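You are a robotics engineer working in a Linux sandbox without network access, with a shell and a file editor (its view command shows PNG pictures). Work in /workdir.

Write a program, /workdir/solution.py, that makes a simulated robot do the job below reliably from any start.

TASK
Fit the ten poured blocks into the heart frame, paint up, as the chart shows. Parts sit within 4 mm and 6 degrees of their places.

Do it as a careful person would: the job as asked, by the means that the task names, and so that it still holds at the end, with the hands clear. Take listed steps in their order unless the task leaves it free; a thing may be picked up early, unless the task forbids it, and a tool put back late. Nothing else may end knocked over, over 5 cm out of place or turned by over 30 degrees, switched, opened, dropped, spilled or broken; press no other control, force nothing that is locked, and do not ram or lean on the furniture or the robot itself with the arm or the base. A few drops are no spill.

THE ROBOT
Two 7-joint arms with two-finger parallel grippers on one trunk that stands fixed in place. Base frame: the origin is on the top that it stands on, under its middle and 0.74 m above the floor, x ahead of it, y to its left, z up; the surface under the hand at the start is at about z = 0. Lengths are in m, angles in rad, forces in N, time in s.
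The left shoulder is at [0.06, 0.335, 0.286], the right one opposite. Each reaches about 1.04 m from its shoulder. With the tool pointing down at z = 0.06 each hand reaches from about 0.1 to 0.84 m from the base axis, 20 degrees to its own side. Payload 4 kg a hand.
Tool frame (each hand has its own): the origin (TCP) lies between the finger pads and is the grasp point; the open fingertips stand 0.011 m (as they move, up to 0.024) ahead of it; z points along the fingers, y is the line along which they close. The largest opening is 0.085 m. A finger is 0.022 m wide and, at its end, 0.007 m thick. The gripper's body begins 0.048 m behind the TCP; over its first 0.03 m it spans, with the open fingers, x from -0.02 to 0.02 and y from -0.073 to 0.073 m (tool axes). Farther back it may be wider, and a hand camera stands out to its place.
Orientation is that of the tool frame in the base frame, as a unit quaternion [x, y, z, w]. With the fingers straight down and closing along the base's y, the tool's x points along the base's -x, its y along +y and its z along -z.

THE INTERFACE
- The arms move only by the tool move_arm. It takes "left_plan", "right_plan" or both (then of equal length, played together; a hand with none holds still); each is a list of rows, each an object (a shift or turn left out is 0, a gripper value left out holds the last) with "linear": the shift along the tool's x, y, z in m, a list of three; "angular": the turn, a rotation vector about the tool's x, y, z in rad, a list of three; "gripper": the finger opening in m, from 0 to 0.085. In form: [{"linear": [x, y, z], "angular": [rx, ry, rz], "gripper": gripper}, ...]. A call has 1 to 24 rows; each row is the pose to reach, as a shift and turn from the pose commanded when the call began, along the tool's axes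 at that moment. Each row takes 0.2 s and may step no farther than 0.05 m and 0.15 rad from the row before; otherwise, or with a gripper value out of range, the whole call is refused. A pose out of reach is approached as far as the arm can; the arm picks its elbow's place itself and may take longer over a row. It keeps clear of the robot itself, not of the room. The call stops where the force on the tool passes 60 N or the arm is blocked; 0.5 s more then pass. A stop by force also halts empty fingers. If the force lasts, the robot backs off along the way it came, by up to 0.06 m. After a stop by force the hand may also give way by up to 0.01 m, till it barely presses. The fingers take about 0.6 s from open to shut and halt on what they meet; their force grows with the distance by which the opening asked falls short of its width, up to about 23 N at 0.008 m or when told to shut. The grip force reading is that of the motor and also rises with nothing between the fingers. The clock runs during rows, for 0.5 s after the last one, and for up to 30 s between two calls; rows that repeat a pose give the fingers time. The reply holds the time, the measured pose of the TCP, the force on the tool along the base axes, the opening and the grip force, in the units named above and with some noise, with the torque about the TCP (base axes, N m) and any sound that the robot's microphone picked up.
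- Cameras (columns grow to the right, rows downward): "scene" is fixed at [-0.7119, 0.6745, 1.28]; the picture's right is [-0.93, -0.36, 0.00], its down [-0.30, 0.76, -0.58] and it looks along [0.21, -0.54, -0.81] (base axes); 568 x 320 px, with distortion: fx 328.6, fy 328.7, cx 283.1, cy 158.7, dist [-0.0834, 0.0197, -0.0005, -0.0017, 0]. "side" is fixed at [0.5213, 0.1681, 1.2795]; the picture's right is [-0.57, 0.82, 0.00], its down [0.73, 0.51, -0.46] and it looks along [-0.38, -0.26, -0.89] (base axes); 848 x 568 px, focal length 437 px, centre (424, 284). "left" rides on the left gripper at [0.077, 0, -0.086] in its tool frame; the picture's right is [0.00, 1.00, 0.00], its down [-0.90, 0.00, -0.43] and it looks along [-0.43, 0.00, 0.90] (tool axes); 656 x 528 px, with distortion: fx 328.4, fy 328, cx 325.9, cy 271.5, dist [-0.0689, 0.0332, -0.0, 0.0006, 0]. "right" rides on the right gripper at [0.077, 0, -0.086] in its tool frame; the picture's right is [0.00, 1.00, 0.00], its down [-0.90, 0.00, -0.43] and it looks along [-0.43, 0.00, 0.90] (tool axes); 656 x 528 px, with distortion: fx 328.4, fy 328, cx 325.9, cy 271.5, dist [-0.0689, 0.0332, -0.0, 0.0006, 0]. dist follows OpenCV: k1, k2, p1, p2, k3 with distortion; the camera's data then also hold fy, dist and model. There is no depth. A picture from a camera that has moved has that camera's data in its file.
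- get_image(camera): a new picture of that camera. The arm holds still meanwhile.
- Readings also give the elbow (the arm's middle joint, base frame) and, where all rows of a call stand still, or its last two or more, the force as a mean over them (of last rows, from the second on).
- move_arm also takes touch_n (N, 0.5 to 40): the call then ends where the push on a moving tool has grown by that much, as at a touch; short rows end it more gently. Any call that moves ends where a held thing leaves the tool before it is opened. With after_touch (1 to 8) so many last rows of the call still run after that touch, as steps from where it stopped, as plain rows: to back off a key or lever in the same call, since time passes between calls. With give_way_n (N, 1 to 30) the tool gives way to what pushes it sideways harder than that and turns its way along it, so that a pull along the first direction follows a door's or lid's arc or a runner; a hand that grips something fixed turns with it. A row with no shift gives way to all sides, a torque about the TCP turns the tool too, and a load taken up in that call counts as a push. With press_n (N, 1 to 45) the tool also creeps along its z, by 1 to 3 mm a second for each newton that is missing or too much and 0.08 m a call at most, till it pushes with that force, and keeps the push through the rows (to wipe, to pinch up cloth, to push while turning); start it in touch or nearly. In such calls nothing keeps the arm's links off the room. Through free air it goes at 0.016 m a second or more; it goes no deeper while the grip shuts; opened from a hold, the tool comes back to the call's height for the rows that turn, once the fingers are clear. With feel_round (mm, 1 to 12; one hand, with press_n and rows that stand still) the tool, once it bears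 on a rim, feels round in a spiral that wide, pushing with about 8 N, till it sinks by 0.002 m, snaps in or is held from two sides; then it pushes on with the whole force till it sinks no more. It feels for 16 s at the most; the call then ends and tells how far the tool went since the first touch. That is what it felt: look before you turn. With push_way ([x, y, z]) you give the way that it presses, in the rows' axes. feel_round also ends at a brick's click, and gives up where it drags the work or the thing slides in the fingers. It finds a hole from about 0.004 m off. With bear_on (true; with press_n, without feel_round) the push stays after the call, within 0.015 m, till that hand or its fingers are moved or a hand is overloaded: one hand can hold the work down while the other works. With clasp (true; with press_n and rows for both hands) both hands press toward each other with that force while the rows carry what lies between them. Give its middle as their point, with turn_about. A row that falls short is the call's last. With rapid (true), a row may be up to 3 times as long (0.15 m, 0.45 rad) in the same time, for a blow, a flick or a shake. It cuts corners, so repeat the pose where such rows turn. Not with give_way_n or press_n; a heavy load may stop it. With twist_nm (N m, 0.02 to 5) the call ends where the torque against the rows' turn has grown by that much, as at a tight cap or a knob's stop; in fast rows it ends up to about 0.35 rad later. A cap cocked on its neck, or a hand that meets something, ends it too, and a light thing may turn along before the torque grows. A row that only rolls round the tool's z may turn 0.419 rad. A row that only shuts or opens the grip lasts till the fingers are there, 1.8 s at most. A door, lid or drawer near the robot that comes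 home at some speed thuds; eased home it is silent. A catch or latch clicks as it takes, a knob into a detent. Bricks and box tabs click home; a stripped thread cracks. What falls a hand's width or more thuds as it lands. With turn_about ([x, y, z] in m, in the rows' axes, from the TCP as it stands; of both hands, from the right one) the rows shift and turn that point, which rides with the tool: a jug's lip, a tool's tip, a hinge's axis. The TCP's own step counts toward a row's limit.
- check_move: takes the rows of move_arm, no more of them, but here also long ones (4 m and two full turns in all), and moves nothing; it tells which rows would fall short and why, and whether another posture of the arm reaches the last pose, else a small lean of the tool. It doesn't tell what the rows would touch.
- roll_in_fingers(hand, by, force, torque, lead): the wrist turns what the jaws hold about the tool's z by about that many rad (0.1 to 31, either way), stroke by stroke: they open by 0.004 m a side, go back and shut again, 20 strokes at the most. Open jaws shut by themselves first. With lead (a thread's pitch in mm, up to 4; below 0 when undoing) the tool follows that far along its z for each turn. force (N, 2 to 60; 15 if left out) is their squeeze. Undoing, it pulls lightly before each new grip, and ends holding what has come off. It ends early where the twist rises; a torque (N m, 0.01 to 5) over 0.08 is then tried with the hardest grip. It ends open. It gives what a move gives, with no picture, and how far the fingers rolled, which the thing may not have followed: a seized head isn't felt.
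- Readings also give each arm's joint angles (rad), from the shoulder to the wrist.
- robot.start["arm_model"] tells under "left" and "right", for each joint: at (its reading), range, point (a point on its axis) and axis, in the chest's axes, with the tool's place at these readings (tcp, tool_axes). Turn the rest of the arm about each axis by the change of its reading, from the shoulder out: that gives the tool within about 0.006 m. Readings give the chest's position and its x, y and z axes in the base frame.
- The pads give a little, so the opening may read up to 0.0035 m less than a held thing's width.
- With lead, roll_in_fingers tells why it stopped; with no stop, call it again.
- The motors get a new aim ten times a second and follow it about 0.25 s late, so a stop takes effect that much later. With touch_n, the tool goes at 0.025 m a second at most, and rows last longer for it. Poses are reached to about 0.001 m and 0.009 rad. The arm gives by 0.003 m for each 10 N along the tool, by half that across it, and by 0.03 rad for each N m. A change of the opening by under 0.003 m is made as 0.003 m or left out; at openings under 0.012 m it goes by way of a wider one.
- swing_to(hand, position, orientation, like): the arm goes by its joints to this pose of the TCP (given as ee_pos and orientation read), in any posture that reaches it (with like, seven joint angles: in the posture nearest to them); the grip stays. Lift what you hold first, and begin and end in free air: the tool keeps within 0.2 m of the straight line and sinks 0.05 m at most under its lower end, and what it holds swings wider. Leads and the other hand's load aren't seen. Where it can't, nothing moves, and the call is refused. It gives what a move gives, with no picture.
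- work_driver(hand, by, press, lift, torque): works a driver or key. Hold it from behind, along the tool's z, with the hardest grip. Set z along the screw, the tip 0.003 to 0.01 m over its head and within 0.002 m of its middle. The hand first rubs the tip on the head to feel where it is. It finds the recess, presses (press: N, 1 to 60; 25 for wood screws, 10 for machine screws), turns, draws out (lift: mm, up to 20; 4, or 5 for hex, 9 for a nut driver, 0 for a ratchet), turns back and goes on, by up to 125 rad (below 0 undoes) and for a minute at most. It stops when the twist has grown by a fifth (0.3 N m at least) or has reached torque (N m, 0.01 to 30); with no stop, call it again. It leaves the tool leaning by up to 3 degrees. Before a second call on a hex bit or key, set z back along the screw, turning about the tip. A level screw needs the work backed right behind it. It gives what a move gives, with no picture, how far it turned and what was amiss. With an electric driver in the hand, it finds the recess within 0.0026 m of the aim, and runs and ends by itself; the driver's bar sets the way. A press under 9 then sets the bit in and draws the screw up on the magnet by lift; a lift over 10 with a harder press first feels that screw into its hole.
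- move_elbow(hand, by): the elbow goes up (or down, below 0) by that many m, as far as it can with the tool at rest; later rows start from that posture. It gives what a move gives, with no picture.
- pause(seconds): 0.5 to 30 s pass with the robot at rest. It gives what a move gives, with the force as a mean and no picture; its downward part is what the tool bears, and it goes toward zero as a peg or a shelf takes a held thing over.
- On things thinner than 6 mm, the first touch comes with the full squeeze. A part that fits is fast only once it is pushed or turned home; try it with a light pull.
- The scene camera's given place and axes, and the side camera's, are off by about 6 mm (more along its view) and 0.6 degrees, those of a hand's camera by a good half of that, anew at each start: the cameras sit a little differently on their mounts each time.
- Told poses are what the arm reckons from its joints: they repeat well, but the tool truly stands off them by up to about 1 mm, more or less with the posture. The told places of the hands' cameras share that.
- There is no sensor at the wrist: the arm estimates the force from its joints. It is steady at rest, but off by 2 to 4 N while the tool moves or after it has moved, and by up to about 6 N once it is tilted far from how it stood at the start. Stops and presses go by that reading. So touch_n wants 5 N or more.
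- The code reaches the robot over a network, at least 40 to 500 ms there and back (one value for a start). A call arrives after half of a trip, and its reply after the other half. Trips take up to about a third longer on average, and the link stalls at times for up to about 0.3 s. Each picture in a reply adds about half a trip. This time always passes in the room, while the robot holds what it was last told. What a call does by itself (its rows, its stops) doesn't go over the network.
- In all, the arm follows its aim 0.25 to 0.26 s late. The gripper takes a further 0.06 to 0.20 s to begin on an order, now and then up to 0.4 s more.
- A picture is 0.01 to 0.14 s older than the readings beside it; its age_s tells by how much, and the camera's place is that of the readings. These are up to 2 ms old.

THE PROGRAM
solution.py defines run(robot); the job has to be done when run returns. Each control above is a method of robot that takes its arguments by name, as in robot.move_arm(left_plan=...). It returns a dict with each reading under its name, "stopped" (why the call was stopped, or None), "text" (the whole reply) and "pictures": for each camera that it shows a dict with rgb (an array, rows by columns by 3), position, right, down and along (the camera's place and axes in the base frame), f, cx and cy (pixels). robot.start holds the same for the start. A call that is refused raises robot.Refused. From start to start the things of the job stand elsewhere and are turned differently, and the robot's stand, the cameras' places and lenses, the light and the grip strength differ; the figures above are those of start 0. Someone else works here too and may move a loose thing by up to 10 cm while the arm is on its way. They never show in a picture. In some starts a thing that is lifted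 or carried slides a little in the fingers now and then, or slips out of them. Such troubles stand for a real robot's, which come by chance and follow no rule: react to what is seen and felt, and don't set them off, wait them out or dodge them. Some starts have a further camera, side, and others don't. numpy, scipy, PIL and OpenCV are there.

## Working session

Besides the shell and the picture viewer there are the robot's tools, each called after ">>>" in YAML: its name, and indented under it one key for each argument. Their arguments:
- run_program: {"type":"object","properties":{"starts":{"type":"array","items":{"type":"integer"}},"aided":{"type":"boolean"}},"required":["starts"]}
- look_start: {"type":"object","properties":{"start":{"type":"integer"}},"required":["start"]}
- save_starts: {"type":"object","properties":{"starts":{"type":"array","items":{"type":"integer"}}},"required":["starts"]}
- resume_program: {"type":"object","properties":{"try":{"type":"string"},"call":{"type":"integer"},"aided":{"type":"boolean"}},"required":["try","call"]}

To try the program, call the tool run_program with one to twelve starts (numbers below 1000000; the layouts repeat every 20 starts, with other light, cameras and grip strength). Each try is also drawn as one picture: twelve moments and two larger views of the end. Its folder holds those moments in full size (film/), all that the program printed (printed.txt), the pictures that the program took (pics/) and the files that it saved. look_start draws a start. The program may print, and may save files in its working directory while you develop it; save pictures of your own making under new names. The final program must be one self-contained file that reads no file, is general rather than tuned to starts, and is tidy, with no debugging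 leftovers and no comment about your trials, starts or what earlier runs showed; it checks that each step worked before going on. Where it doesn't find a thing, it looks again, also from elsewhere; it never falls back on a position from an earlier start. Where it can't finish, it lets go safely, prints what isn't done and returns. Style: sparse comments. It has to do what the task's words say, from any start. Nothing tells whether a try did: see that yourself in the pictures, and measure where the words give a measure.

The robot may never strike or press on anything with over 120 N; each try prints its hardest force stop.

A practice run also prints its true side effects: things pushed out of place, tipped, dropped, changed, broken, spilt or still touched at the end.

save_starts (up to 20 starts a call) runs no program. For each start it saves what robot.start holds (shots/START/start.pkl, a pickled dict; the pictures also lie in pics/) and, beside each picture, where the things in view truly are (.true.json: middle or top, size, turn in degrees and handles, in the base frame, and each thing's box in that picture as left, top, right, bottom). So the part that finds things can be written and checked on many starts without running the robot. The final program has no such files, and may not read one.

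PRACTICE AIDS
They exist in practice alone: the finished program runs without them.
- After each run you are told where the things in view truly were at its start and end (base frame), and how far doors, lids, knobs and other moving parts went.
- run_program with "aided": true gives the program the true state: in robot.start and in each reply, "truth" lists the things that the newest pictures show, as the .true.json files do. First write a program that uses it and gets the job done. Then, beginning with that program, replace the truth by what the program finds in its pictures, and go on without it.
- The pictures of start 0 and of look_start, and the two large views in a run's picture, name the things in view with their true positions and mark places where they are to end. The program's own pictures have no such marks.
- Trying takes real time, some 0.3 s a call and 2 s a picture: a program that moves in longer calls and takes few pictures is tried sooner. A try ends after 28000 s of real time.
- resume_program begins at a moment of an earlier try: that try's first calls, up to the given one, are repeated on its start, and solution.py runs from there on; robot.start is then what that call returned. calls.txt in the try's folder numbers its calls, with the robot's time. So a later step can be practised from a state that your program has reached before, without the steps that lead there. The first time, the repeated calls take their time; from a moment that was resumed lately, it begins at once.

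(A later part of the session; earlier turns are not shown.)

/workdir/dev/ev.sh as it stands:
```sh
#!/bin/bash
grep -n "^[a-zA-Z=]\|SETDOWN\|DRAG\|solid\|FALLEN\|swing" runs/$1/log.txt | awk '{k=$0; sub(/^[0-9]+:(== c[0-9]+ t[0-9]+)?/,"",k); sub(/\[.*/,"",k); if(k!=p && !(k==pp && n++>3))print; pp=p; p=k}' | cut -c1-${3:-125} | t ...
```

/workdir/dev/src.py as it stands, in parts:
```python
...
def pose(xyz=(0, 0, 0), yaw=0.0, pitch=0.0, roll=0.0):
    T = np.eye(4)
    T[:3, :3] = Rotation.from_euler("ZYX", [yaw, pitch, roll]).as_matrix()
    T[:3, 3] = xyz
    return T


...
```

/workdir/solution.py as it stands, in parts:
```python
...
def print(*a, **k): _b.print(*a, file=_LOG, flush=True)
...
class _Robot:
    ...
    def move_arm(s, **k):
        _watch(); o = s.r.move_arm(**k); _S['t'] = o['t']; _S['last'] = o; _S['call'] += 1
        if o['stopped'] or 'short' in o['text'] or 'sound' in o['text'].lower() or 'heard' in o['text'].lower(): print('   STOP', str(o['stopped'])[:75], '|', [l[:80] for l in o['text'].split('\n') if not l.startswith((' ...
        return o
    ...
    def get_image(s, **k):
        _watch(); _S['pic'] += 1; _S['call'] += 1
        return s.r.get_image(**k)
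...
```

>>> run_program:
  starts: [4,5,10,13]

```text
start 4: the program ran to its end; ended at 833 s after 439 calls; force stops 0; side effects: none; picture: runs/014_start4/film.png
truly, at the start (base frame, m): heart frame middle [0.332, 0.003, 0.015], turned -94.0 degrees; low poured block middle [0.366, -0.19, 0.01], turned 172.0 degrees; medium poured block middle [0.33, 0.338, 0.016], turned -119.0 degrees; medium poured block middle [0.563, -0.27, 0.016], turned -160.0 degrees; medium poured block middle [0.299, 0.195, 0.016], turned 90.0 degrees; tall poured block middle [0.428, -0.373, 0.021], turned -64.0 degrees; tall poured block middle [0.094, -0.088, 0.021], turned -107.0 degrees; medium poured block middle [0.12, -0.177, 0.016], turned 117.0 degrees; medium poured block middle [0.098, 0.184, 0.016], turned -27.0 degrees; medium poured block middle [0.435, -0.268, 0.016], turned -155.0 degrees; low poured block middle [0.422, 0.278, 0.01], turned 174.0 degrees; heart chart middle [0.586, -0.008, 0.133], turned -90.0 degrees
truly, at the end (base frame, m): heart frame middle [0.332, 0.003, 0.015], turned -94.0 degrees; low poured block middle [0.362, 0.073, 0.03], turned -94.0 degrees; medium poured block middle [0.305, 0.041, 0.036], turned -94.0 degrees; medium poured block middle [0.355, 0.038, 0.036], turned -94.0 degrees; medium poured block middle [0.392, 0.036, 0.036], turned -94.0 degrees; tall poured block middle [0.428, -0.373, 0.021], turned -64.0 degrees; tall poured block middle [0.378, 0.001, 0.059], turned -94.0 degrees; medium poured block middle [0.299, -0.032, 0.036], turned -94.0 degrees; medium poured block middle [0.345, -0.035, 0.036], turned -93.0 degrees; medium poured block middle [0.385, -0.038, 0.036], turned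 -94.0 degrees; low poured block middle [0.352, -0.071, 0.03], turned -94.0 degrees; heart chart middle [0.586, -0.008, 0.133], turned -90.0 degrees
 grasp reaches the block
upper tall block: no grasp reaches the block
upper tall block: no grasp reaches the block
upper tall block: no grasp reaches the block
upper tall block: no grasp reaches the block
upper tall block: no grasp reaches the block
upper tall block: no grasp reaches the block
upper tall block: no grasp reaches the block
upper tall block: no grasp reaches the block
upper tall block: no grasp reaches the block
upper tall block: no grasp reaches the block
upper tall block: no grasp reaches the block
upper tall block: no grasp reaches the block
upper tall block: no grasp reaches the block
upper tall block: no grasp reaches the block
Not done: upper tall block, lower tall block
robot time 833 real 988 cpu 165 pics 125

start 5: the program ran to its end; ended at 1015 s after 439 calls; force stops 0; side effects: none; picture: runs/014_start5/film.png
truly, at the start (base frame, m): heart frame middle [0.343, -0.065, 0.015], turned -87.0 degrees; low poured block middle [0.308, -0.355, 0.01], turned -138.0 degrees; medium poured block middle [0.403, 0.33, 0.016], turned -69.0 degrees; medium poured block middle [0.41, -0.302, 0.016], turned 47.0 degrees; medium poured block middle [0.219, 0.11, 0.016], turned -152.0 degrees; tall poured block middle [0.119, -0.179, 0.021], turned -153.0 degrees; tall poured block middle [0.097, 0.087, 0.021], turned -174.0 degrees; medium poured block middle [0.002, -0.179, 0.016], turned -108.0 degrees; medium poured block middle [0.019, 0.127, 0.016], turned 130.0 degrees; medium poured block middle [0.302, -0.253, 0.016], turned 101.0 degrees; low poured block middle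 [0.405, 0.198, 0.01], turned 165.0 degrees; heart chart middle [0.578, -0.038, 0.133], turned -89.0 degrees
truly, at the end (base frame, m): heart frame middle [0.343, -0.065, 0.015], turned -87.0 degrees; low poured block middle [0.365, 0.008, 0.03], turned -87.0 degrees; medium poured block middle [0.403, 0.33, 0.016], turned -69.0 degrees; medium poured block middle [0.459, -0.322, 0.018], turned 145.0 degrees; medium poured block middle [0.4, -0.026, 0.036], turned -86.0 degrees; tall poured block middle [0.119, -0.179, 0.021], turned -153.0 degrees; tall poured block middle [0.097, 0.087, 0.021], turned -174.0 degrees; medium poured block middle [0.002, -0.179, 0.016], turned -108.0 degrees; medium poured block middle [0.019, 0.127, 0.016], turned 130.0 degrees; medium poured block middle [0.401, -0.099, 0.036], turned -88.0 degrees; low poured block middle [0.371, -0.136, 0.03], turned -87.0 degrees; steel stopper middle [0.425, -0.606, 0.04], turned -90.0 degrees; steel stopper middle [0.361, -0.606, 0.04], turned -90.0 degrees; drilled block middle [0.393, -0.635, 0.019], turned -90.0 degrees; steel stopper middle [0.425, -0.664, 0.04], turned -90.0 degrees; steel stopper middle [0.361, -0.664, 0.04], turned -90.0 degrees
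TOSS 0 (361.2 -3.1 85.1 | -3.420 0.006 0.00)
left low block: tossed
TOSS 2 (417.2 -17.1 97.4 | -3.058 0.000 0.00)
upper left medium block: tossed
TOSS 3 (373.3 -27.5 105.6 | -3.249 0.000 0.00)
middle left medium block: tossed
FLIP
Not done: middle left medium block, lower left medium block, middle right medium block, lower right medium blo
robot time 1014 real 1033 cpu 111 pics 118

start 10: the program ran to its end; ended at 724 s after 437 calls; force stops 0; side effects: none; picture: runs/014_start10/film.png
truly, at the start (base frame, m): heart frame middle [0.387, -0.201, 0.015], turned -87.0 degrees; low poured block middle [0.397, -0.378, 0.01], turned -105.0 degrees; medium poured block middle [0.216, 0.053, 0.016], turned 127.0 degrees; medium poured block middle [0.47, -0.464, 0.016], turned -83.0 degrees; medium poured block middle [0.368, 0.039, 0.016], turned -174.0 degrees; tall poured block middle [0.145, -0.504, 0.021], turned 24.0 degrees; tall poured block middle [0.19, -0.239, 0.021], turned -11.0 degrees; medium poured block middle [0.317, -0.504, 0.016], turned 46.0 degrees; medium poured block middle [0.231, -0.059, 0.016], turned 164.0 degrees; medium poured block middle [0.276, -0.409, 0.016], turned 47.0 degrees; low poured block middle [0.444, 0.012, 0.01], turned -177.0 degrees; heart chart middle [0.63, -0.209, 0.133], turned -91.0 degrees
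truly, at the end (base frame, m): heart frame middle [0.387, -0.201, 0.015], turned -87.0 degrees; low poured block middle [0.409, -0.127, 0.03], turned -87.0 degrees; medium poured block middle [0.357, -0.165, 0.036], turned -88.0 degrees; medium poured block middle [0.407, -0.163, 0.036], turned -87.0 degrees; medium poured block middle [0.445, -0.161, 0.036], turned -87.0 degrees; tall poured block middle [0.354, -0.203, 0.041], turned -87.0 degrees; tall poured block middle [0.425, -0.199, 0.041], turned -87.0 degrees; medium poured block middle [0.36, -0.24, 0.036], turned -87.0 degrees; medium poured block middle [0.406, -0.238, 0.036], turned -86.0 degrees; medium poured block middle [0.445, -0.235, 0.036], turned -87.0 degrees; low poured block middle [0.417, -0.272, 0.03], turned -86.0 degrees; heart chart middle [0.63, -0.209, 0.133], turned -91.0 degrees
TOSS 2 (436.3 -180.7 97.4 | -3.303 0.004 0.00)
upper left medium block: tossed
lower left medium block: the fingers did not close on the block's faces
TOSS 7 (390.4 -245.8 108.1 | -0.281 0.232 -0.65)
lower right medium block: tossed
FLIP
TOSS 8 (414.2 -183.2 118.3 | -0.300 0.006 0.00)
upper tall block: tossed
upper tall block: the fingers met something on the way down
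upper tall block: the block has been moved
TOSS 9 (336.7 -203.9 127.4 | -2.837 0.006 0.00)
lower tall block: tossed
All ten blocks are in their places.
robot time 724 real 828 cpu 67 pics 127

start 13: the program ran to its end; ended at 949 s after 481 calls; force stops 0; side effects: none; picture: runs/014_start13/film.png
truly, at the start (base frame, m): heart frame middle [0.383, -0.136, 0.015], turned 5.0 degrees; low poured block middle [0.552, -0.423, 0.01], turned -86.0 degrees; medium poured block middle [0.215, 0.184, 0.016], turned -40.0 degrees; medium poured block middle [0.283, -0.376, 0.016], turned 92.0 degrees; medium poured block middle [0.304, 0.084, 0.016], turned 86.0 degrees; tall poured block middle [0.184, -0.362, 0.021], turned 32.0 degrees; tall poured block middle [0.204, -0.117, 0.021], turned -179.0 degrees; medium poured block middle [0.103, -0.133, 0.016], turned -41.0 degrees; medium poured block middle [0.551, 0.145, 0.016], turned -82.0 degrees; medium poured block middle [0.297, -0.295, 0.016], turned -138.0 degrees; low poured block middle [0.462, 0.094, 0.01], turned -15.0 degrees; heart chart middle [0.627, -0.113, 0.133], turned -91.0 degrees
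truly, at the end (base frame, m): heart frame middle [0.383, -0.136, 0.015], turned 5.0 degrees; low poured block middle [0.308, -0.117, 0.03], turned 5.0 degrees; medium poured block middle [0.349, -0.167, 0.036], turned 5.0 degrees; medium poured block middle [0.343, -0.117, 0.036], turned 5.0 degrees; medium poured block middle [0.34, -0.08, 0.036], turned 5.0 degrees; tall poured block middle [0.184, -0.362, 0.021], turned 32.0 degrees; tall poured block middle [0.204, -0.117, 0.021], turned -179.0 degrees; medium poured block middle [0.103, -0.133, 0.016], turned -41.0 degrees; medium poured block middle [0.551, 0.145, 0.016], turned -82.0 degrees; medium poured block middle [0.394, 0.135, 0.018], turned 11.0 degrees; low poured block middle [0.452, -0.104, 0.03], turned 5.0 degrees; heart chart middle [0.629, -0.114, 0.133], turned -91.0 degrees
right low block: the block has been moved
TOSS 1 (446.1 -90.1 98.5 | -1.251 -0.592 -0.52)
right low block: tossed
TOSS 2 (359.6 -79.5 97.6 | -1.447 0.061 -0.74)
upper left medium block: tossed
FLIP
TOSS 5 (432.2 -73.8 102.6 | 4.773 -0.469 -0.58)
upper right medium block: tossed
Not done: upper right medium block, middle right medium block, lower right medium block, upper tall block, low
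robot time 949 real 1022 cpu 109 pics 139
```

```bash
cd /workdir; for s in 4 5 13; do echo "#### $s"; dev/ev.sh 014_start$s 45 150; done
```

```text
#### 4
548:== c376 t688 block 5 upper right medium block [391.15 -38.18  50.46]
549:upper tall block: no grasp reaches the block
554:== c379 t697 block 8 upper tall block [388.49  16.64  71.88]
556:== c379 t697 block 5 upper right medium block [391.19 -37.8   50.77]
557:upper tall block: no grasp reaches the block
562:== c382 t706 block 8 upper tall block [388.32  16.36  71.85]
564:== c382 t706 block 5 upper right medium block [390.97 -38.02  50.73]
565:upper tall block: no grasp reaches the block
570:== c385 t715 block 8 upper tall block [388.32  16.36  71.85]
572:== c385 t715 block 5 upper right medium block [390.97 -38.02  50.73]
573:upper tall block: no grasp reaches the block
578:== c388 t723 block 8 upper tall block [388.32  16.36  71.85]
580:== c388 t723 block 5 upper right medium block [390.97 -38.02  50.73]
581:upper tall block: no grasp reaches the block
586:== c391 t732 block 8 upper tall block [388.32  16.36  71.85]
588:== c391 t732 block 5 upper right medium block [390.97 -38.02  50.73]
589:upper tall block: no grasp reaches the block
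594:== c394 t740 block 8 upper tall block [388.32  16.36  71.85]
596:== c394 t740 block 5 upper right medium block [390.97 -38.02  50.73]
597:upper tall block: no grasp reaches the block
602:== c397 t749 block 8 upper tall block [388.32  16.36  71.85]
604:== c397 t749 block 5 upper right medium block [390.97 -38.02  50.73]
605:upper tall block: no grasp reaches the block
613:== c402 t759 block 8 upper tall block [388.32  16.36  71.85]
615:== c402 t759 block 5 upper right medium block [390.97 -38.02  50.73]
616:upper tall block: no grasp reaches the block
624:== c407 t769 block 8 upper tall block [388.32  16.36  71.85]
626:== c407 t769 block 5 upper right medium block [390.97 -38.02  50.73]
627:upper tall block: no grasp reaches the block
635:== c412 t780 block 8 upper tall block [388.32  16.36  71.85]
637:== c412 t780 block 5 upper right medium block [390.97 -38.02  50.73]
638:upper tall block: no grasp reaches the block
646:== c417 t790 block 8 upper tall block [388.32  16.36  71.85]
648:== c417 t790 block 5 upper right medium block [390.97 -38.02  50.73]
649:upper tall block: no grasp reaches the block
657:== c422 t800 block 8 upper tall block [388.32  16.36  71.85]
659:== c422 t800 block 5 upper right medium block [390.97 -38.02  50.73]
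660:upper tall block: no grasp reaches the block
668:== c427 t810 block 8 upper tall block [388.32  16.36  71.85]
670:== c427 t810 block 5 upper right medium block [390.97 -38.02  50.73]
671:upper tall block: no grasp reaches the block
679:== c432 t820 block 8 upper tall block [388.32  16.36  71.85]
681:== c432 t820 block 5 upper right medium block [390.97 -38.02  50.73]
682:upper tall block: no grasp reaches the block
692:Not done: upper tall block, lower tall block
#### 5
257:== c182 t385 block 3 middle left medium block None
269:  FALLEN? pic57 4 [ 405.92 -229.2    31.  ]
270:  solid middle left medium block 0.31 [ 406.82 -218.15   15.39] tilt 92 low -1.1
272:== c193 t410 block 5 upper right medium block [ 295.7  -254.25   31.21]
297:== c211 t454 block 3 middle left medium block [ 398.62 -231.37   16.42]
308:  SETDOWN risk 3.1 tilt 0.52 rest tilt 0.00 [ 247.15 -303.28   31.  ]
318:== c225 t484 block 3 middle left medium block None
331:  FALLEN? pic69 4 [ 215.28 -321.48   31.  ]
332:  solid middle left medium block 0.30 [ 225.34 -320.22   15.81] tilt 90 low -1.0
334:== c238 t509 block 3 middle left medium block [ 212.03 -328.2    17.35]
344:  SETDOWN risk 3.0 tilt 0.56 rest tilt 0.00 [ 256.61 -277.85   31.  ]
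354:== c253 t553 block 3 middle left medium block None
368:  FALLEN? pic76 4 [ 296.15 -287.92   31.  ]
369:  solid middle left medium block 0.29 [ 284.74 -291.72   16.63] tilt 89 low 0.6
371:== c269 t596 block 3 middle left medium block [ 299.54 -296.27   18.46]
380:  SETDOWN risk 3.0 tilt 0.52 rest tilt 0.00 [ 250.55 -257.05   31.  ]
390:== c283 t630 block 3 middle left medium block None
403:  FALLEN? pic83 4 [ 229.65 -289.76   31.  ]
404:  solid middle left medium block 0.30 [ 231.41 -278.48   17.25] tilt 91 low 0.9
406:== c295 t658 block 3 middle left medium block [ 222.15 -290.94   18.73]
417:  SETDOWN risk 3.1 tilt 0.52 rest tilt 0.00 [ 261.88 -326.72   31.  ]
427:== c311 t700 block 3 middle left medium block None
443:  FALLEN? pic90 4 [ 292.63 -362.63   31.  ]
444:  solid middle left medium block 0.28 [ 281.45 -355.19   16.31] tilt 91 low -0.2
446:== c327 t735 block 3 middle left medium block [ 290.25 -367.98   17.77]
456:  SETDOWN risk 3.2 tilt 0.52 rest tilt 0.00 [ 331.79 -329.36   31.  ]
466:== c342 t774 block 3 middle left medium block None
479:  FALLEN? pic97 4 [ 369.22 -355.07   31.  ]
480:  solid middle left medium block 0.30 [ 361.55 -346.83   15.96] tilt 91 low -0.6
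482:== c355 t805 block 3 middle left medium block [ 374.99 -354.59   17.34]
491:  SETDOWN risk 3.1 tilt 0.56 rest tilt 0.00 [ 334.84 -301.01   31.  ]
501:== c369 t844 block 3 middle left medium block None
514:  FALLEN? pic104 4 [ 368.04 -331.84   31.  ]
515:  solid middle left medium block 0.30 [ 360.97 -323.21   16.45] tilt 91 low 0.3
517:== c382 t872 block 3 middle left medium block [ 373.45 -332.45   17.89]
527:  SETDOWN risk 3.2 tilt 0.52 rest tilt 0.00 [ 411.88 -376.74   31.  ]
537:== c397 t912 block 3 middle left medium block None
549:  FALLEN? pic111 4 [ 439.65 -414.74   31.  ]
550:  solid middle left medium block 0.29 [ 431.61 -406.7    16.96] tilt 91 low 0.9
552:== c409 t939 block 3 middle left medium block [ 440.04 -419.73   18.48]
562:  SETDOWN risk 3.1 tilt 0.52 rest tilt 0.00 [ 432.11 -304.12   31.  ]
572:== c424 t979 block 3 middle left medium block None
584:  FALLEN? pic118 4 [ 467.28 -326.85   31.  ]
585:  solid middle left medium block 0.31 [ 459.   -322.52   15.97] tilt 90 low -0.3
589:Not done: middle left medium block, lower left medium block, middle right medium block, lower right medium block, upper tall block, lower tall blo
#### 13
313:  SETDOWN risk 1.0 tilt 0.32 rest tilt 0.00 [318.89 147.99  31.  ]
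323:== c230 t434 block 2 upper left medium block None
326:== c232 t437 block 2 upper left medium block [316.03 139.08  31.03]
350:== c248 t462 block 3 middle left medium block [ 283.85 -378.94   31.04]
361:  SETDOWN risk 0.0 tilt 0.00 rest tilt 0.00 [ 341.64 -360.7    31.  ]
371:== c264 t494 block 3 middle left medium block [ 342.55 -360.51   31.2 ]
395:== c280 t519 block 4 lower left medium block [221.62 191.92  31.69]
420:== c297 t548 block 5 upper right medium block [378.97  50.77  16.5 ]
429:  SETDOWN risk 3.3 tilt 0.52 rest tilt 0.00 [398.17 103.52  31.  ]
439:== c310 t573 block 5 upper right medium block None
451:  FALLEN? pic95 4 [405.35 143.57  31.  ]
452:  solid upper right medium block 0.28 [393.52 134.38  16.42] tilt 89 low -0.4
454:== c321 t596 block 5 upper right medium block [395.75 149.93  17.69]
463:  SETDOWN risk 3.0 tilt 0.52 rest tilt 0.00 [351.04 106.48  31.  ]
473:== c334 t627 block 5 upper right medium block None
485:  FALLEN? pic102 4 [343.47 147.77  31.  ]
486:  solid upper right medium block 0.28 [335.42 134.96  16.14] tilt 90 low -0.7
488:== c345 t649 block 5 upper right medium block [332.19 150.33  17.33]
497:  SETDOWN risk 3.0 tilt 0.52 rest tilt 0.00 [296.69 102.51  31.  ]
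507:== c358 t680 block 5 upper right medium block None
520:  FALLEN? pic109 4 [308.66 142.67  31.  ]
521:  solid upper right medium block 0.26 [295.72 134.42  17.41] tilt 91 low -0.5
523:== c370 t706 block 5 upper right medium block [299.57 149.67  18.19]
532:  SETDOWN risk 3.3 tilt 0.52 rest tilt 0.00 [300.02  80.03  31.  ]
542:== c383 t734 block 5 upper right medium block None
554:  FALLEN? pic116 4 [298.37 126.77  31.  ]
555:  solid upper right medium block 0.30 [288.9  114.23  16.56] tilt 91 low -0.4
557:== c394 t757 block 5 upper right medium block [287.71 129.93  17.24]
566:  SETDOWN risk 2.8 tilt 0.60 rest tilt 0.00 [304.69  56.73  31.  ]
576:== c407 t788 block 5 upper right medium block None
588:  FALLEN? pic123 4 [298.92  94.8   31.  ]
589:  solid upper right medium block 0.28 [290.63  81.69  16.43] tilt 90 low -0.3
591:== c418 t810 block 5 upper right medium block [288.43  97.25  17.62]
600:  SETDOWN risk 3.0 tilt 0.52 rest tilt 0.00 [345.91 102.13  31.  ]
610:== c431 t840 block 5 upper right medium block None
622:  FALLEN? pic130 4 [357.68 145.65  31.  ]
623:  solid upper right medium block 0.27 [345.2  136.95  16.14] tilt 88 low -1.4
625:== c442 t862 block 5 upper right medium block [348.57 152.26  17.73]
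634:  SETDOWN risk 3.1 tilt 0.52 rest tilt 0.00 [350.53  80.72  31.  ]
644:== c455 t893 block 5 upper right medium block None
656:  FALLEN? pic137 4 [345.82 122.42  31.  ]
657:  solid upper right medium block 0.29 [336.82 110.02  16.69] tilt 90 low -0.0
659:== c466 t915 block 5 upper right medium block [334.29 125.53  17.8 ]
668:  SETDOWN risk 3.0 tilt 0.52 rest tilt 0.00 [396.13 102.22  31.  ]
680:Not done: upper right medium block, middle right medium block, lower right medium block, upper tall block, lower tall block
```

```bash
cd /workdir && sed -n 334,354p runs/014_start5/log.txt | cut -c1-200; echo; grep -n "TOSS 8" -A32 runs/014_start4/log.txt | cut -c1-200; python3 dev/rp.py 14/4 100,101,102,103 2 0.8 o
```

```text
== c238 t509 block 3 middle left medium block [ 212.03 -328.2    17.35]
  entry [ 2.   -2.25] room 3.11 now [ 293.69 -163.18  -34.23  809.81 1431.39 -847.91]
  c240 t524 l -> (240.0 560.0 360.0 | 6.048 0.000 0.00) err [-0.8  -0.9  -0.3   4.3  -5.73  2.68] F [-1.7, 0.6, -1.5] w84.8 q3567 1.1 0.2 1.5 -2.2 e0.70 
  plan right cost 2.19 (235.2 -335.9 40.1 | -4.151 -0.650 0.00) (251.2 -266.9 44.6 | -2.580 -0.000 1.02) True
  c242 t529 r -> (235.2 -335.9 85.1 | -4.151 -0.650 0.00) err [-1.06 -0.94 -0.71 -2.13  5.18  3.61] F [1.9, -1.7, 2.5] w52.4 q3567 0.6 -0.6 1.1 0.2 e0.62 
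  pic70 frame False (342.6 -63.9 29.6 -1.525) fit 0.64/0.42 missing [] measured [] strangers [] low  4:0.45/1.00 6:0.74/1.00 8:0.54/0.79
  c244 t532 r -> (235.2 -335.9 40.1 | -4.151 -0.650 0.00) err [-0.76 -0.54  0.29 -4.86 -2.    8.63] F [-0.7, -0.7, 0.0] w52.4 q3567 0.6 -0.7 1.0 0.3 e0.58 
  c245 grip 0.0 -> 30.8
  c246 t536 r -> (234.5 -336.3 102.8 | -4.149 -0.654 -0.00) err [-0.4  -0.3  -0.09  0.    0.    0.  ] F [2.0, -2.4, 1.5] w30.8 q3567 0.6 -0.6 1.1 0.2 e0.63 
  held False [0.0, 0.0, 0.0] [  15.5    -1.2   -15.24  487.64 1525.72  482.7 ]
  SETDOWN risk 3.0 tilt 0.56 rest tilt 0.00 [ 256.61 -277.85   31.  ]
  c247 t541 r -> (251.2 -266.9 106.2 | -2.580 -0.000 1.02) err [ 0.25  0.13  0.12  0.17 -1.22  0.95] F [-1.1, -1.5, 0.5] w30.8 q3567 0.5 0.5 0.8 -1.2 e0.56 
  held False [0.0, 0.0, 0.0] [  15.5    -1.2   -15.24  487.64 1525.72  482.7 ]
  pic71 frame False (342.6 -63.9 29.6 -1.525) fit 0.00/0.00 missing [] measured [] strangers [] low 
  c249 t545 r -> (251.2 -266.9 52.6 | -2.580 -0.000 1.02) err [ 0.05  0.43 -1.08 -3.86 -3.36 -0.68] F [0.5, -2.3, 0.7] w30.8 q3567 0.4 0.5 0.7 -1.3 e0.50 
  c250 t547 r -> (251.2 -266.9 43.4 | -2.580 -0.000 1.02) err [ 0.15 -0.17  0.82  4.74 -0.94 -0.79] F [1.1, -1.5, 0.4] w30.8 q3567 0.4 0.5 0.6 -1.3 e0.49 
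  c251 grip 39.0 -> 39.2
  c252 t551 r -> (223.8 -224.0 75.6 | -2.575 -0.001 1.02) err [-0.61 -0.11  0.01 -0.94 -1.68 -0.49] F [0.5, -0.9, -0.3] w39.2 q3567 0.4 0.4 0.9 -1.2 e0.54 
  c253 t553 r -> (223.2 -224.1 145.6 | -2.576 -0.003 1.02) err [-0.2   0.   -0.2   1.95 -0.45 -1.95] F [-0.5, -2.3, 0.6] w39.2 q3567 0.4 0.4 1.1 -1.2 e0.61 
  in frame: 0(-0.7 0.4 0.0 0.4°) 1(0.8 0.2 0.0 0.0°) 2(-1.1 -0.3 0.0 1.3°) 5(1.0 1.0 0.0 -0.1°)
== c253 t553 block 3 middle left medium block None

501:TOSS 8 (383.7 -0.7 117.4 | -3.361 0.000 0.00)
502-  c349 grip 60.0 -> 60.5
503-  c350 t635 r -> (384.0 -1.2 157.4 | -3.364 0.004 -0.00) err [-0.2  -0.08  0.2  -0.   -0.22 -1.99] F [1.5, -1.6, -1.9] w60.5 q3567 -0.2 0.2 0.9 -1.2 e0.65 
504-  c351 grip 0.0 -> 0.0
505-upper tall block: tossed
506-  RECOVER
507-  c352 grip 0.0 -> 0.0
508-  c353 t639 r -> (383.9 -0.9 178.1 | -3.364 0.004 -0.00) err [ 0.1  -0.6  -0.1  -0.   -0.22 -1.99] F [-0.6, -2.3, -1.6] w0.0 q3567 -0.2 0.1 1.0 -1.1 e0.65 
509-  c354 grip 56.0 -> 56.0
510-  pic103 frame True (332.3 3.2 29.2 -1.642) fit 0.84/0.63 missing [8] measured [0, 1, 4, 5, 6, 7] strangers [(0.37, 0.01), (0.45, 0.03), (0.04, 0.11)] low  2:0.66/1.00 2:0.68/1.00 3:0.20/1.00 3:0.
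511-== c355 t640 block 8 upper tall block None
512-  c356 t643 r -> (377.3 1.4 200.0 | -3.351 0.000 0.00) err [-0.3   0.42  0.5  -2.74  3.77 -2.41] F [-0.4, -1.8, -0.5] w56.0 q3567 -0.3 0.1 1.1 -1.1 e0.66 
513-  pic104 frame True (332.2 3.7 29.1 -1.641) fit 0.86/0.57 missing [8] measured [0, 1, 4, 5, 6, 7] strangers [(0.38, 0.01), (-0.01, 0.12)] low  0:0.87/0.95 0:0.87/0.95 2:0.67/1.00 2:0.69/1.00 3:0.1
514-  c358 grip 85.0 -> 85.1
515-  c360 t652 r -> (326.7 19.1 165.0 | -0.123 0.000 0.00) err [-0.18 -0.01 -0.1  -4.6   2.12  1.87] F [-1.2, -0.6, 0.0] w85.1 q3567 -1.1 0.7 1.1 1.5 e0.60 
516-  pic105 frame True (331.1 2.7 28.7 -1.643) fit 0.85/0.63 missing [8] measured [0, 1, 4, 6, 7] strangers [(0.4, 0.01), (-0.01, 0.12)] low  2:0.74/1.00 2:0.75/1.00 3:0.33/1.00 3:0.40/1.00 5:0.79/1.
517-  elbow right dt3.2 [ 0.68  0.49 -0.35  1.74  0.2   0.94  1.92] [0.2171, -0.212, 0.6579] None
518-  c363 t660 r -> (387.9 56.5 165.0 | -1.775 0.000 0.00) err [ 0.12  0.25  0.2   1.2  -4.65 -3.79] F [0.5, -2.1, -0.8] w85.1 q3567 0.1 -0.1 1.0 0.6 e0.63 
519-  pic106 frame True (332.1 3.7 29.6 -1.643) fit 0.79/0.71 missing [] measured [0, 1, 2, 4, 6, 7, 8] strangers [] low  2:0.86/1.00 2:0.87/1.00 3:0.34/1.00 3:0.37/1.00 5:0.72/1.00 5:0.72/1.00 6:0.87
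520-== c364 t660 block 8 upper tall block [388.68  15.73  71.26]
521-  entry [ 0. -1.] room 1.73 now [ -15.95    9.84    8.64  -86.51 -465.99  -31.26]
522-  plan right cost 1.81 (387.6 23.9 87.1 | -3.225 0.000 0.47) (368.7 202.7 59.6 | -3.225 0.085 0.00) True
523-  c366 t668 r -> (389.3 44.1 127.3 | -3.225 0.000 0.47) err [-0.51 -0.32 -0.19  1.64  0.9  -3.72] F [0.7, -1.9, -0.4] w56.0 q3567 0.6 -0.2 1.5 -0.8 e0.53 
524-  pic107 frame True (331.9 3.1 29.0 -1.639) fit 0.85/0.49 missing [] measured [1, 2, 3, 4, 6, 7, 8] strangers [] low  0:0.24/0.56 5:0.72/1.00 5:0.72/1.00 6:0.88/0.99 6:0.88/0.99 8:0.63/1.00
525-upper tall block: the block has been moved
526-  RECOVER
527-  c368 t669 r -> (388.8 43.8 150.0 | -3.224 0.001 0.46) err [ 0.9   0.3   0.3  -2.34 -1.59 -2.34] F [0.3, 0.2, -1.0] w56.0 q3567 0.6 -0.1 1.6 -0.8 e0.54 
528-  c369 grip 56.0 -> 56.0
529-  pic108 frame True (331.7 3.5 28.6 -1.642) fit 0.80/0.53 missing [] measured [0, 1, 2, 3, 4, 5, 6, 7] strangers [] low  0:0.88/0.74 0:0.88/0.74
530-== c370 t670 block 8 upper tall block [388.09  16.75  71.67]
531-  entry [ 0.   -0.75] room 1.61 now [ -17.23    9.55   10.08  -13.84 -860.48   -0.32]
532-== c370 t670 block 5 upper right medium block [391.   -37.85  50.58]
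533-upper tall block: no grasp reaches the block
```

View /workdir/v/a.png

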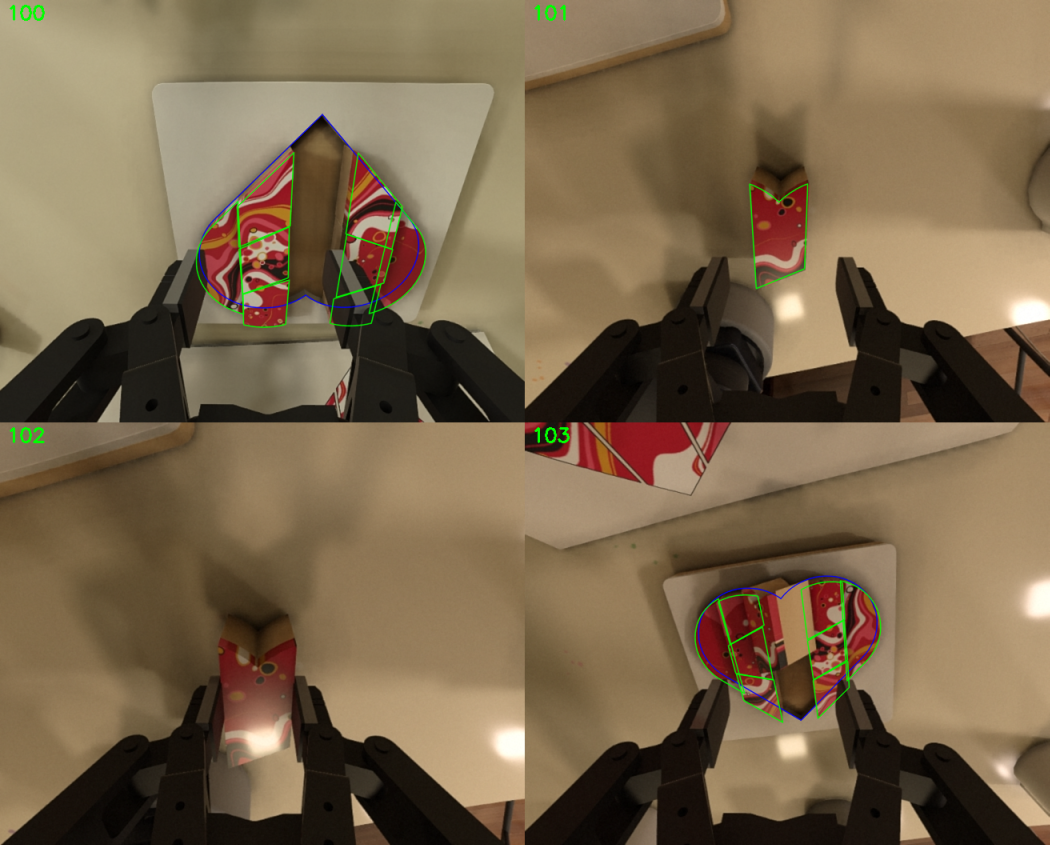

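```bash
cd /workdir && ls -lt dev runs | head -70; cat dev/h_res*.py 2>/dev/null | head -60
```

```text
runs:
total 136
drwxr-xr-x 4 agent agent 4096 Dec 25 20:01 014_start5
drwxr-xr-x 4 agent agent 4096 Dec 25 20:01 014_start13
drwxr-xr-x 4 agent agent 4096 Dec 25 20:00 014_start4
drwxr-xr-x 4 agent agent 4096 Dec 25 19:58 014_start10
drwxr-xr-x 4 agent agent 4096 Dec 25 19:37 013_start16
drwxr-xr-x 4 agent agent 4096 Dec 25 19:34 013_start5
drwxr-xr-x 4 agent agent 4096 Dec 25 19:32 013_start4
drwxr-xr-x 4 agent agent 4096 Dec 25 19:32 013_start7
drwxr-xr-x 4 agent agent 4096 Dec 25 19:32 013_start17
drwxr-xr-x 4 agent agent 4096 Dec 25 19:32 013_start13
drwxr-xr-x 4 agent agent 4096 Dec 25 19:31 013_start10
drwxr-xr-x 4 agent agent 4096 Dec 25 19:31 013_start14
drwxr-xr-x 4 agent agent 4096 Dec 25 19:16 012_start5
drwxr-xr-x 4 agent agent 4096 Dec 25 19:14 012_start10
drwxr-xr-x 4 agent agent 4096 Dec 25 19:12 012_start4
drwxr-xr-x 4 agent agent 4096 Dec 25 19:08 012_start13
drwxr-xr-x 4 agent agent 4096 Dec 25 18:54 011_start15
drwxr-xr-x 4 agent agent 4096 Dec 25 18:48 010_start12
drwxr-xr-x 4 agent agent 4096 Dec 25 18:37 009_start9
drwxr-xr-x 4 agent agent 4096 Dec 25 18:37 009_start8
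drwxr-xr-x 4 agent agent 4096 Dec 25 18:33 009_start12
drwxr-xr-x 4 agent agent 4096 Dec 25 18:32 009_start15
drwxr-xr-x 4 agent agent 4096 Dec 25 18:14 008_start15
drwxr-xr-x 4 agent agent 4096 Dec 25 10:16 008_start11
drwxr-xr-x 4 agent agent 4096 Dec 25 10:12 008_start6
drwxr-xr-x 4 agent agent 4096 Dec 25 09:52 007_start1
drwxr-xr-x 4 agent agent 4096 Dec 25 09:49 007_start3
drwxr-xr-x 4 agent agent 4096 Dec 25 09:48 007_start0
drwxr-xr-x 4 agent agent 4096 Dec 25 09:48 007_start2
drwxr-xr-x 4 agent agent 4096 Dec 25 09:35 006_start0
drwxr-xr-x 4 agent agent 4096 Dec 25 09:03 005_start0
drwxr-xr-x 4 agent agent 4096 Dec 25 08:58 004_start0
drwxr-xr-x 4 agent agent 4096 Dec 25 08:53 003_start0
drwxr-xr-x 3 agent agent 4096 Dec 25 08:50 002_start14

dev:
total 7880
-rw-r--r-- 1 agent agent   91456 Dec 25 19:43 src.py
-rw-r--r-- 1 agent agent     791 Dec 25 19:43 h_frame.py
-rw-r--r-- 1 agent agent   32662 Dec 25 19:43 p5_job.py
-rw-r--r-- 1 agent agent    9928 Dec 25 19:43 p3_arm.py
-rw-r--r-- 1 agent agent   13264 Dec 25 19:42 p4_scene.py
-rw-r--r-- 1 agent agent    1106 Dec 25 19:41 t_frame.py
-rw-r--r-- 1 agent agent     499 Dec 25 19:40 t_frame2.py
-rw-r--r-- 1 agent agent   11964 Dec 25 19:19 p1_geometry.py
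-rw-r--r-- 1 agent agent   14845 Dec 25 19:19 p2_vision.py
-rw-r--r-- 1 agent agent    8793 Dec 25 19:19 p2_x_solid.py
-rw-r--r-- 1 agent agent    7088 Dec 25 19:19 tail.py
-rwxr-xr-x 1 agent agent     246 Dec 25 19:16 ev.sh
-rw-r--r-- 1 agent agent    2088 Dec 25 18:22 h_toss.py
-rw-r--r-- 1 agent agent    1791 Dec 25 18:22 ts.py
-rw-r--r-- 1 agent agent    4773 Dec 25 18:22 e6.py
-rw-r--r-- 1 agent agent     937 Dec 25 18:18 t.py
-rw-r--r-- 1 agent agent    1024 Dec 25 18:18 e5.py
-rw-r--r-- 1 agent agent    2696 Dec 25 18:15 h_drop.py
-rw-r--r-- 1 agent agent    6714 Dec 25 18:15 e4.py
-rwxr-xr-x 1 agent agent     255 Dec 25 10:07 build.sh
-rwxr-xr-x 1 agent agent     330 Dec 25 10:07 sum.sh
-rw-r--r-- 1 agent agent    2678 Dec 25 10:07 rp.py
-rw-r--r-- 1 agent agent    2767 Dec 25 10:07 e3.py
-rw-r--r-- 1 agent agent   24439 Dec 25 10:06 e2.py
-rw-r--r-- 1 agent agent    7991 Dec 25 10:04 e1.py
-rw-r--r-- 1 agent agent     427 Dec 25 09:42 ed.py
-rw-r--r-- 1 agent agent    5143 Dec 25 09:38 tpaint.py
-rw-r--r-- 1 agent agent    6641 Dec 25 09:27 explore005.py
-rw-r--r-- 1 agent agent    2003 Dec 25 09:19 tv1.py
-rw-r--r-- 1 agent agent    1812 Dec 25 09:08 fitedges.py
-rw-r--r-- 1 agent agent 7683688 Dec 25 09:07 blockfit.pkl
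```

```bash
cd /workdir && ls runs/011_start15 runs/014_start5; sed -n 1,5p runs/014_start5/calls.txt | cut -c1-200; grep -n "^ *2[45][0-9]\b" runs/014_start5/calls.txt | cut -c1-140 | head -20; grep -h -B3 -A14 "SETDOWN.*tilt 0\.[1-9]" runs/012_start*/log.txt runs/014_start10/log.txt runs/014_start4/log.txt | grep "SETDOWN\|== \|solid\|grip" | cut -c1-130
```

```text
runs/011_start15:
calls.txt
film
film.png
pics
printed.txt
solution.py

runs/014_start5:
calls.txt
film
film.png
log.txt
paint.pkl
pics
printed.txt
rec.pkl
solution.py
1 5.4 s move_arm
2 10.9 s move_arm
3 12.8 s move_arm
4 13.2 s get_image
5 15.7 s move_arm
240:240 523.5 s move_arm
241:241 523.9 s check_move
242:242 529.2 s move_arm
243:243 529.5 s get_image
244:244 532.4 s move_arm
245:245 534.1 s move_arm
246:246 536.0 s move_arm
247:247 540.9 s move_arm
248:248 541.3 s get_image
249:249 544.6 s move_arm
250:250 546.6 s move_arm
251:251 548.1 s move_arm
252:252 551.3 s move_arm
253:253 552.6 s move_arm
254:254 558.1 s move_arm
255:255 559.2 s move_arm
256:256 561.0 s move_elbow
257:257 567.4 s move_arm
258:258 569.2 s move_arm
259:259 569.6 s get_image
  c121 grip 0.0 -> 35.2
  SETDOWN risk 1.7 tilt 0.52 rest tilt 0.00 [466.49  61.57  31.  ]
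  c127 grip 56.0 -> 56.4
== c129 t231 block 2 upper left medium block None
== c131 t234 block 2 upper left medium block [464.58  53.    31.  ]
  c226 grip 0.0 -> 30.8
  SETDOWN risk 3.1 tilt 0.52 rest tilt 0.00 [ 427.07 -487.21   31.  ]
  c233 grip 39.0 -> 39.2
== c235 t426 block 4 lower left medium block None
  c238 grip 85.0 -> 85.3
  c253 grip 0.0 -> 31.2
  SETDOWN risk 4.6 tilt 0.56 rest tilt 0.00 [ 400.32 -507.74   31.  ]
  c259 grip 39.0 -> 39.2
== c261 t481 block 4 lower left medium block None
  c264 grip 85.0 -> 85.3
  c279 grip 0.0 -> 30.8
  SETDOWN risk 2.8 tilt 0.64 rest tilt 0.00 [ 455.85 -507.35   31.  ]
  c285 grip 39.0 -> 39.2
== c287 t539 block 4 lower left medium block None
== c289 t542 block 4 lower left medium block [ 454.03 -508.51   31.  ]
  c234 grip 0.0 -> 31.3
  SETDOWN risk 3.6 tilt 0.56 rest tilt 0.00 [ 387.06 -346.89   31.  ]
  c241 grip 39.0 -> 38.9
== c243 t411 block 6 middle right medium block None
== c245 t415 block 6 middle right medium block [ 389.29 -336.82   31.01]
  c116 grip 0.0 -> 30.8
  SETDOWN risk 3.1 tilt 0.52 rest tilt 0.00 [ 392.19 -210.7    31.  ]
  c122 grip 39.0 -> 38.8
== c124 t242 block 5 upper right medium block None
  c127 grip 85.0 -> 85.1
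  c234 grip 0.0 -> 31.1
  SETDOWN risk 3.5 tilt 0.56 rest tilt 0.00 [ 317.08 -236.22   31.  ]
  c241 grip 39.0 -> 38.8
== c243 t443 block 5 upper right medium block None
  c240 grip 0.0 -> 30.8
  SETDOWN risk 3.1 tilt 0.52 rest tilt 0.00 [ 404.34 -414.42   31.  ]
  c246 grip 39.0 -> 39.2
== c248 t405 block 7 lower right medium block None
  c251 grip 85.0 -> 85.3
  c267 grip 0.0 -> 31.2
  SETDOWN risk 5.2 tilt 0.64 rest tilt 0.00 [ 437.84 -414.35   31.  ]
  c273 grip 39.0 -> 39.2
== c275 t466 block 7 lower right medium block None
== c277 t469 block 7 lower right medium block [ 437.71 -413.5    31.  ]
  c123 grip 0.0 -> 31.1
  SETDOWN risk 3.1 tilt 0.52 rest tilt 0.00 [ 391.17 -211.15   31.  ]
  c129 grip 39.0 -> 38.8
== c131 t239 block 5 upper right medium block None
  c134 grip 85.0 -> 85.1
  c216 grip 0.0 -> 31.1
  SETDOWN risk 3.4 tilt 0.56 rest tilt 0.00 [ 268.09 -236.33   31.  ]
  c223 grip 39.0 -> 39.2
== c225 t418 block 5 upper right medium block None
```

```bash
cd /workdir && cat dev/src.py > solution.py && cat >> solution.py <<'E'

def run(robot):
    r = robot.start
    tool = pose(r['right_ee_pos']); tool[:3,:3] = Rotation.from_quat(r['right_orientation']).as_matrix()
    def pic(): 
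        for c in ('right',): robot.get_image(camera=c)
    pic()
    o = robot.move_arm(right_plan=[{'gripper': .039}]*2); print(o['right_grip_width']); pic()
    for d in (.003,.003,.003,.003,.003,.006,.01):
        o = robot.move_arm(right_plan=[{'linear':[0,0,-d]}]); pic()
E
```

```text
(no output)
```

>>> resume_program:
  try: "014_start5"
  call: 250

```text
start 5: the program ran to its end; ended at 561 s after 17 calls; force stops 0; side effects: none; picture: runs/015_start5/film.png
truly, at the start (base frame, m): heart frame middle [0.343, -0.065, 0.015], turned -87.0 degrees; low poured block middle [0.308, -0.355, 0.01], turned -138.0 degrees; medium poured block middle [0.403, 0.33, 0.016], turned -69.0 degrees; medium poured block middle [0.41, -0.302, 0.016], turned 47.0 degrees; medium poured block middle [0.219, 0.11, 0.016], turned -152.0 degrees; tall poured block middle [0.119, -0.179, 0.021], turned -153.0 degrees; tall poured block middle [0.097, 0.087, 0.021], turned -174.0 degrees; medium poured block middle [0.002, -0.179, 0.016], turned -108.0 degrees; medium poured block middle [0.019, 0.127, 0.016], turned 130.0 degrees; medium poured block middle [0.302, -0.253, 0.016], turned 101.0 degrees; low poured block middle [0.405, 0.198, 0.01], turned 165.0 degrees; heart chart middle [0.578, -0.038, 0.133], turned -89.0 degrees
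truly, at the end (base frame, m): heart frame middle [0.343, -0.065, 0.015], turned -87.0 degrees; low poured block middle [0.365, 0.008, 0.03], turned -87.0 degrees; medium poured block middle [0.403, 0.33, 0.016], turned -69.0 degrees; medium poured block middle [0.288, -0.288, 0.018], turned 36.0 degrees; medium poured block middle [0.4, -0.026, 0.036], turned -86.0 degrees; tall poured block middle [0.119, -0.179, 0.021], turned -153.0 degrees; tall poured block middle [0.097, 0.087, 0.021], turned -174.0 degrees; medium poured block middle [0.002, -0.179, 0.016], turned -108.0 degrees; medium poured block middle [0.019, 0.127, 0.016], turned 130.0 degrees; medium poured block middle [0.401, -0.099, 0.036], turned -88.0 degrees; low poured block middle [0.371, -0.136, 0.03], turned -87.0 degrees; purple collar middle [0.283, -0.605, 0.006], turned -90.0 degrees; yellow collar middle [0.218, -0.61, 0.006], turned -90.0 degrees; steel stopper middle [0.361, -0.606, 0.04], turned -90.0 degrees; heart chart middle [0.578, -0.038, 0.133], turned -89.0 degrees; steel stopper middle [0.425, -0.606, 0.04], turned -90.0 degrees
0.0392
```

```bash
cd /workdir && cat > dev/mont.py <<'E'
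import sys,glob,cv2,numpy as np
fs=sorted(glob.glob(sys.argv[1])); cols=int(sys.argv[2]); sc=float(sys.argv[3])
ims=[]
for f in fs:
    im=cv2.imread(f); cv2.putText(im,f.split('/')[-1][:3],(8,24),0,.8,(0,255,0),2); ims.append(im)
while len(ims)%cols: ims.append(ims[0]*0)
cv2.imwrite('v/a.png',cv2.resize(np.vstack([np.hstack(ims[i:i+cols]) for i in range(0,len(ims),cols)]),None,fx=sc,fy=sc,interpolation=cv2.INTER_AREA))
E
ls runs/015_start5/pics | head -30; python3 dev/mont.py 'runs/015_start5/pics/*_right.png' 3 0.7
```

```text
294_right.json
294_right.png
296_right.json
296_right.png
298_right.json
298_right.png
300_right.json
300_right.png
302_right.json
302_right.png
304_right.json
304_right.png
306_right.json
306_right.png
309_right.json
309_right.png
311_right.json
311_right.png
```

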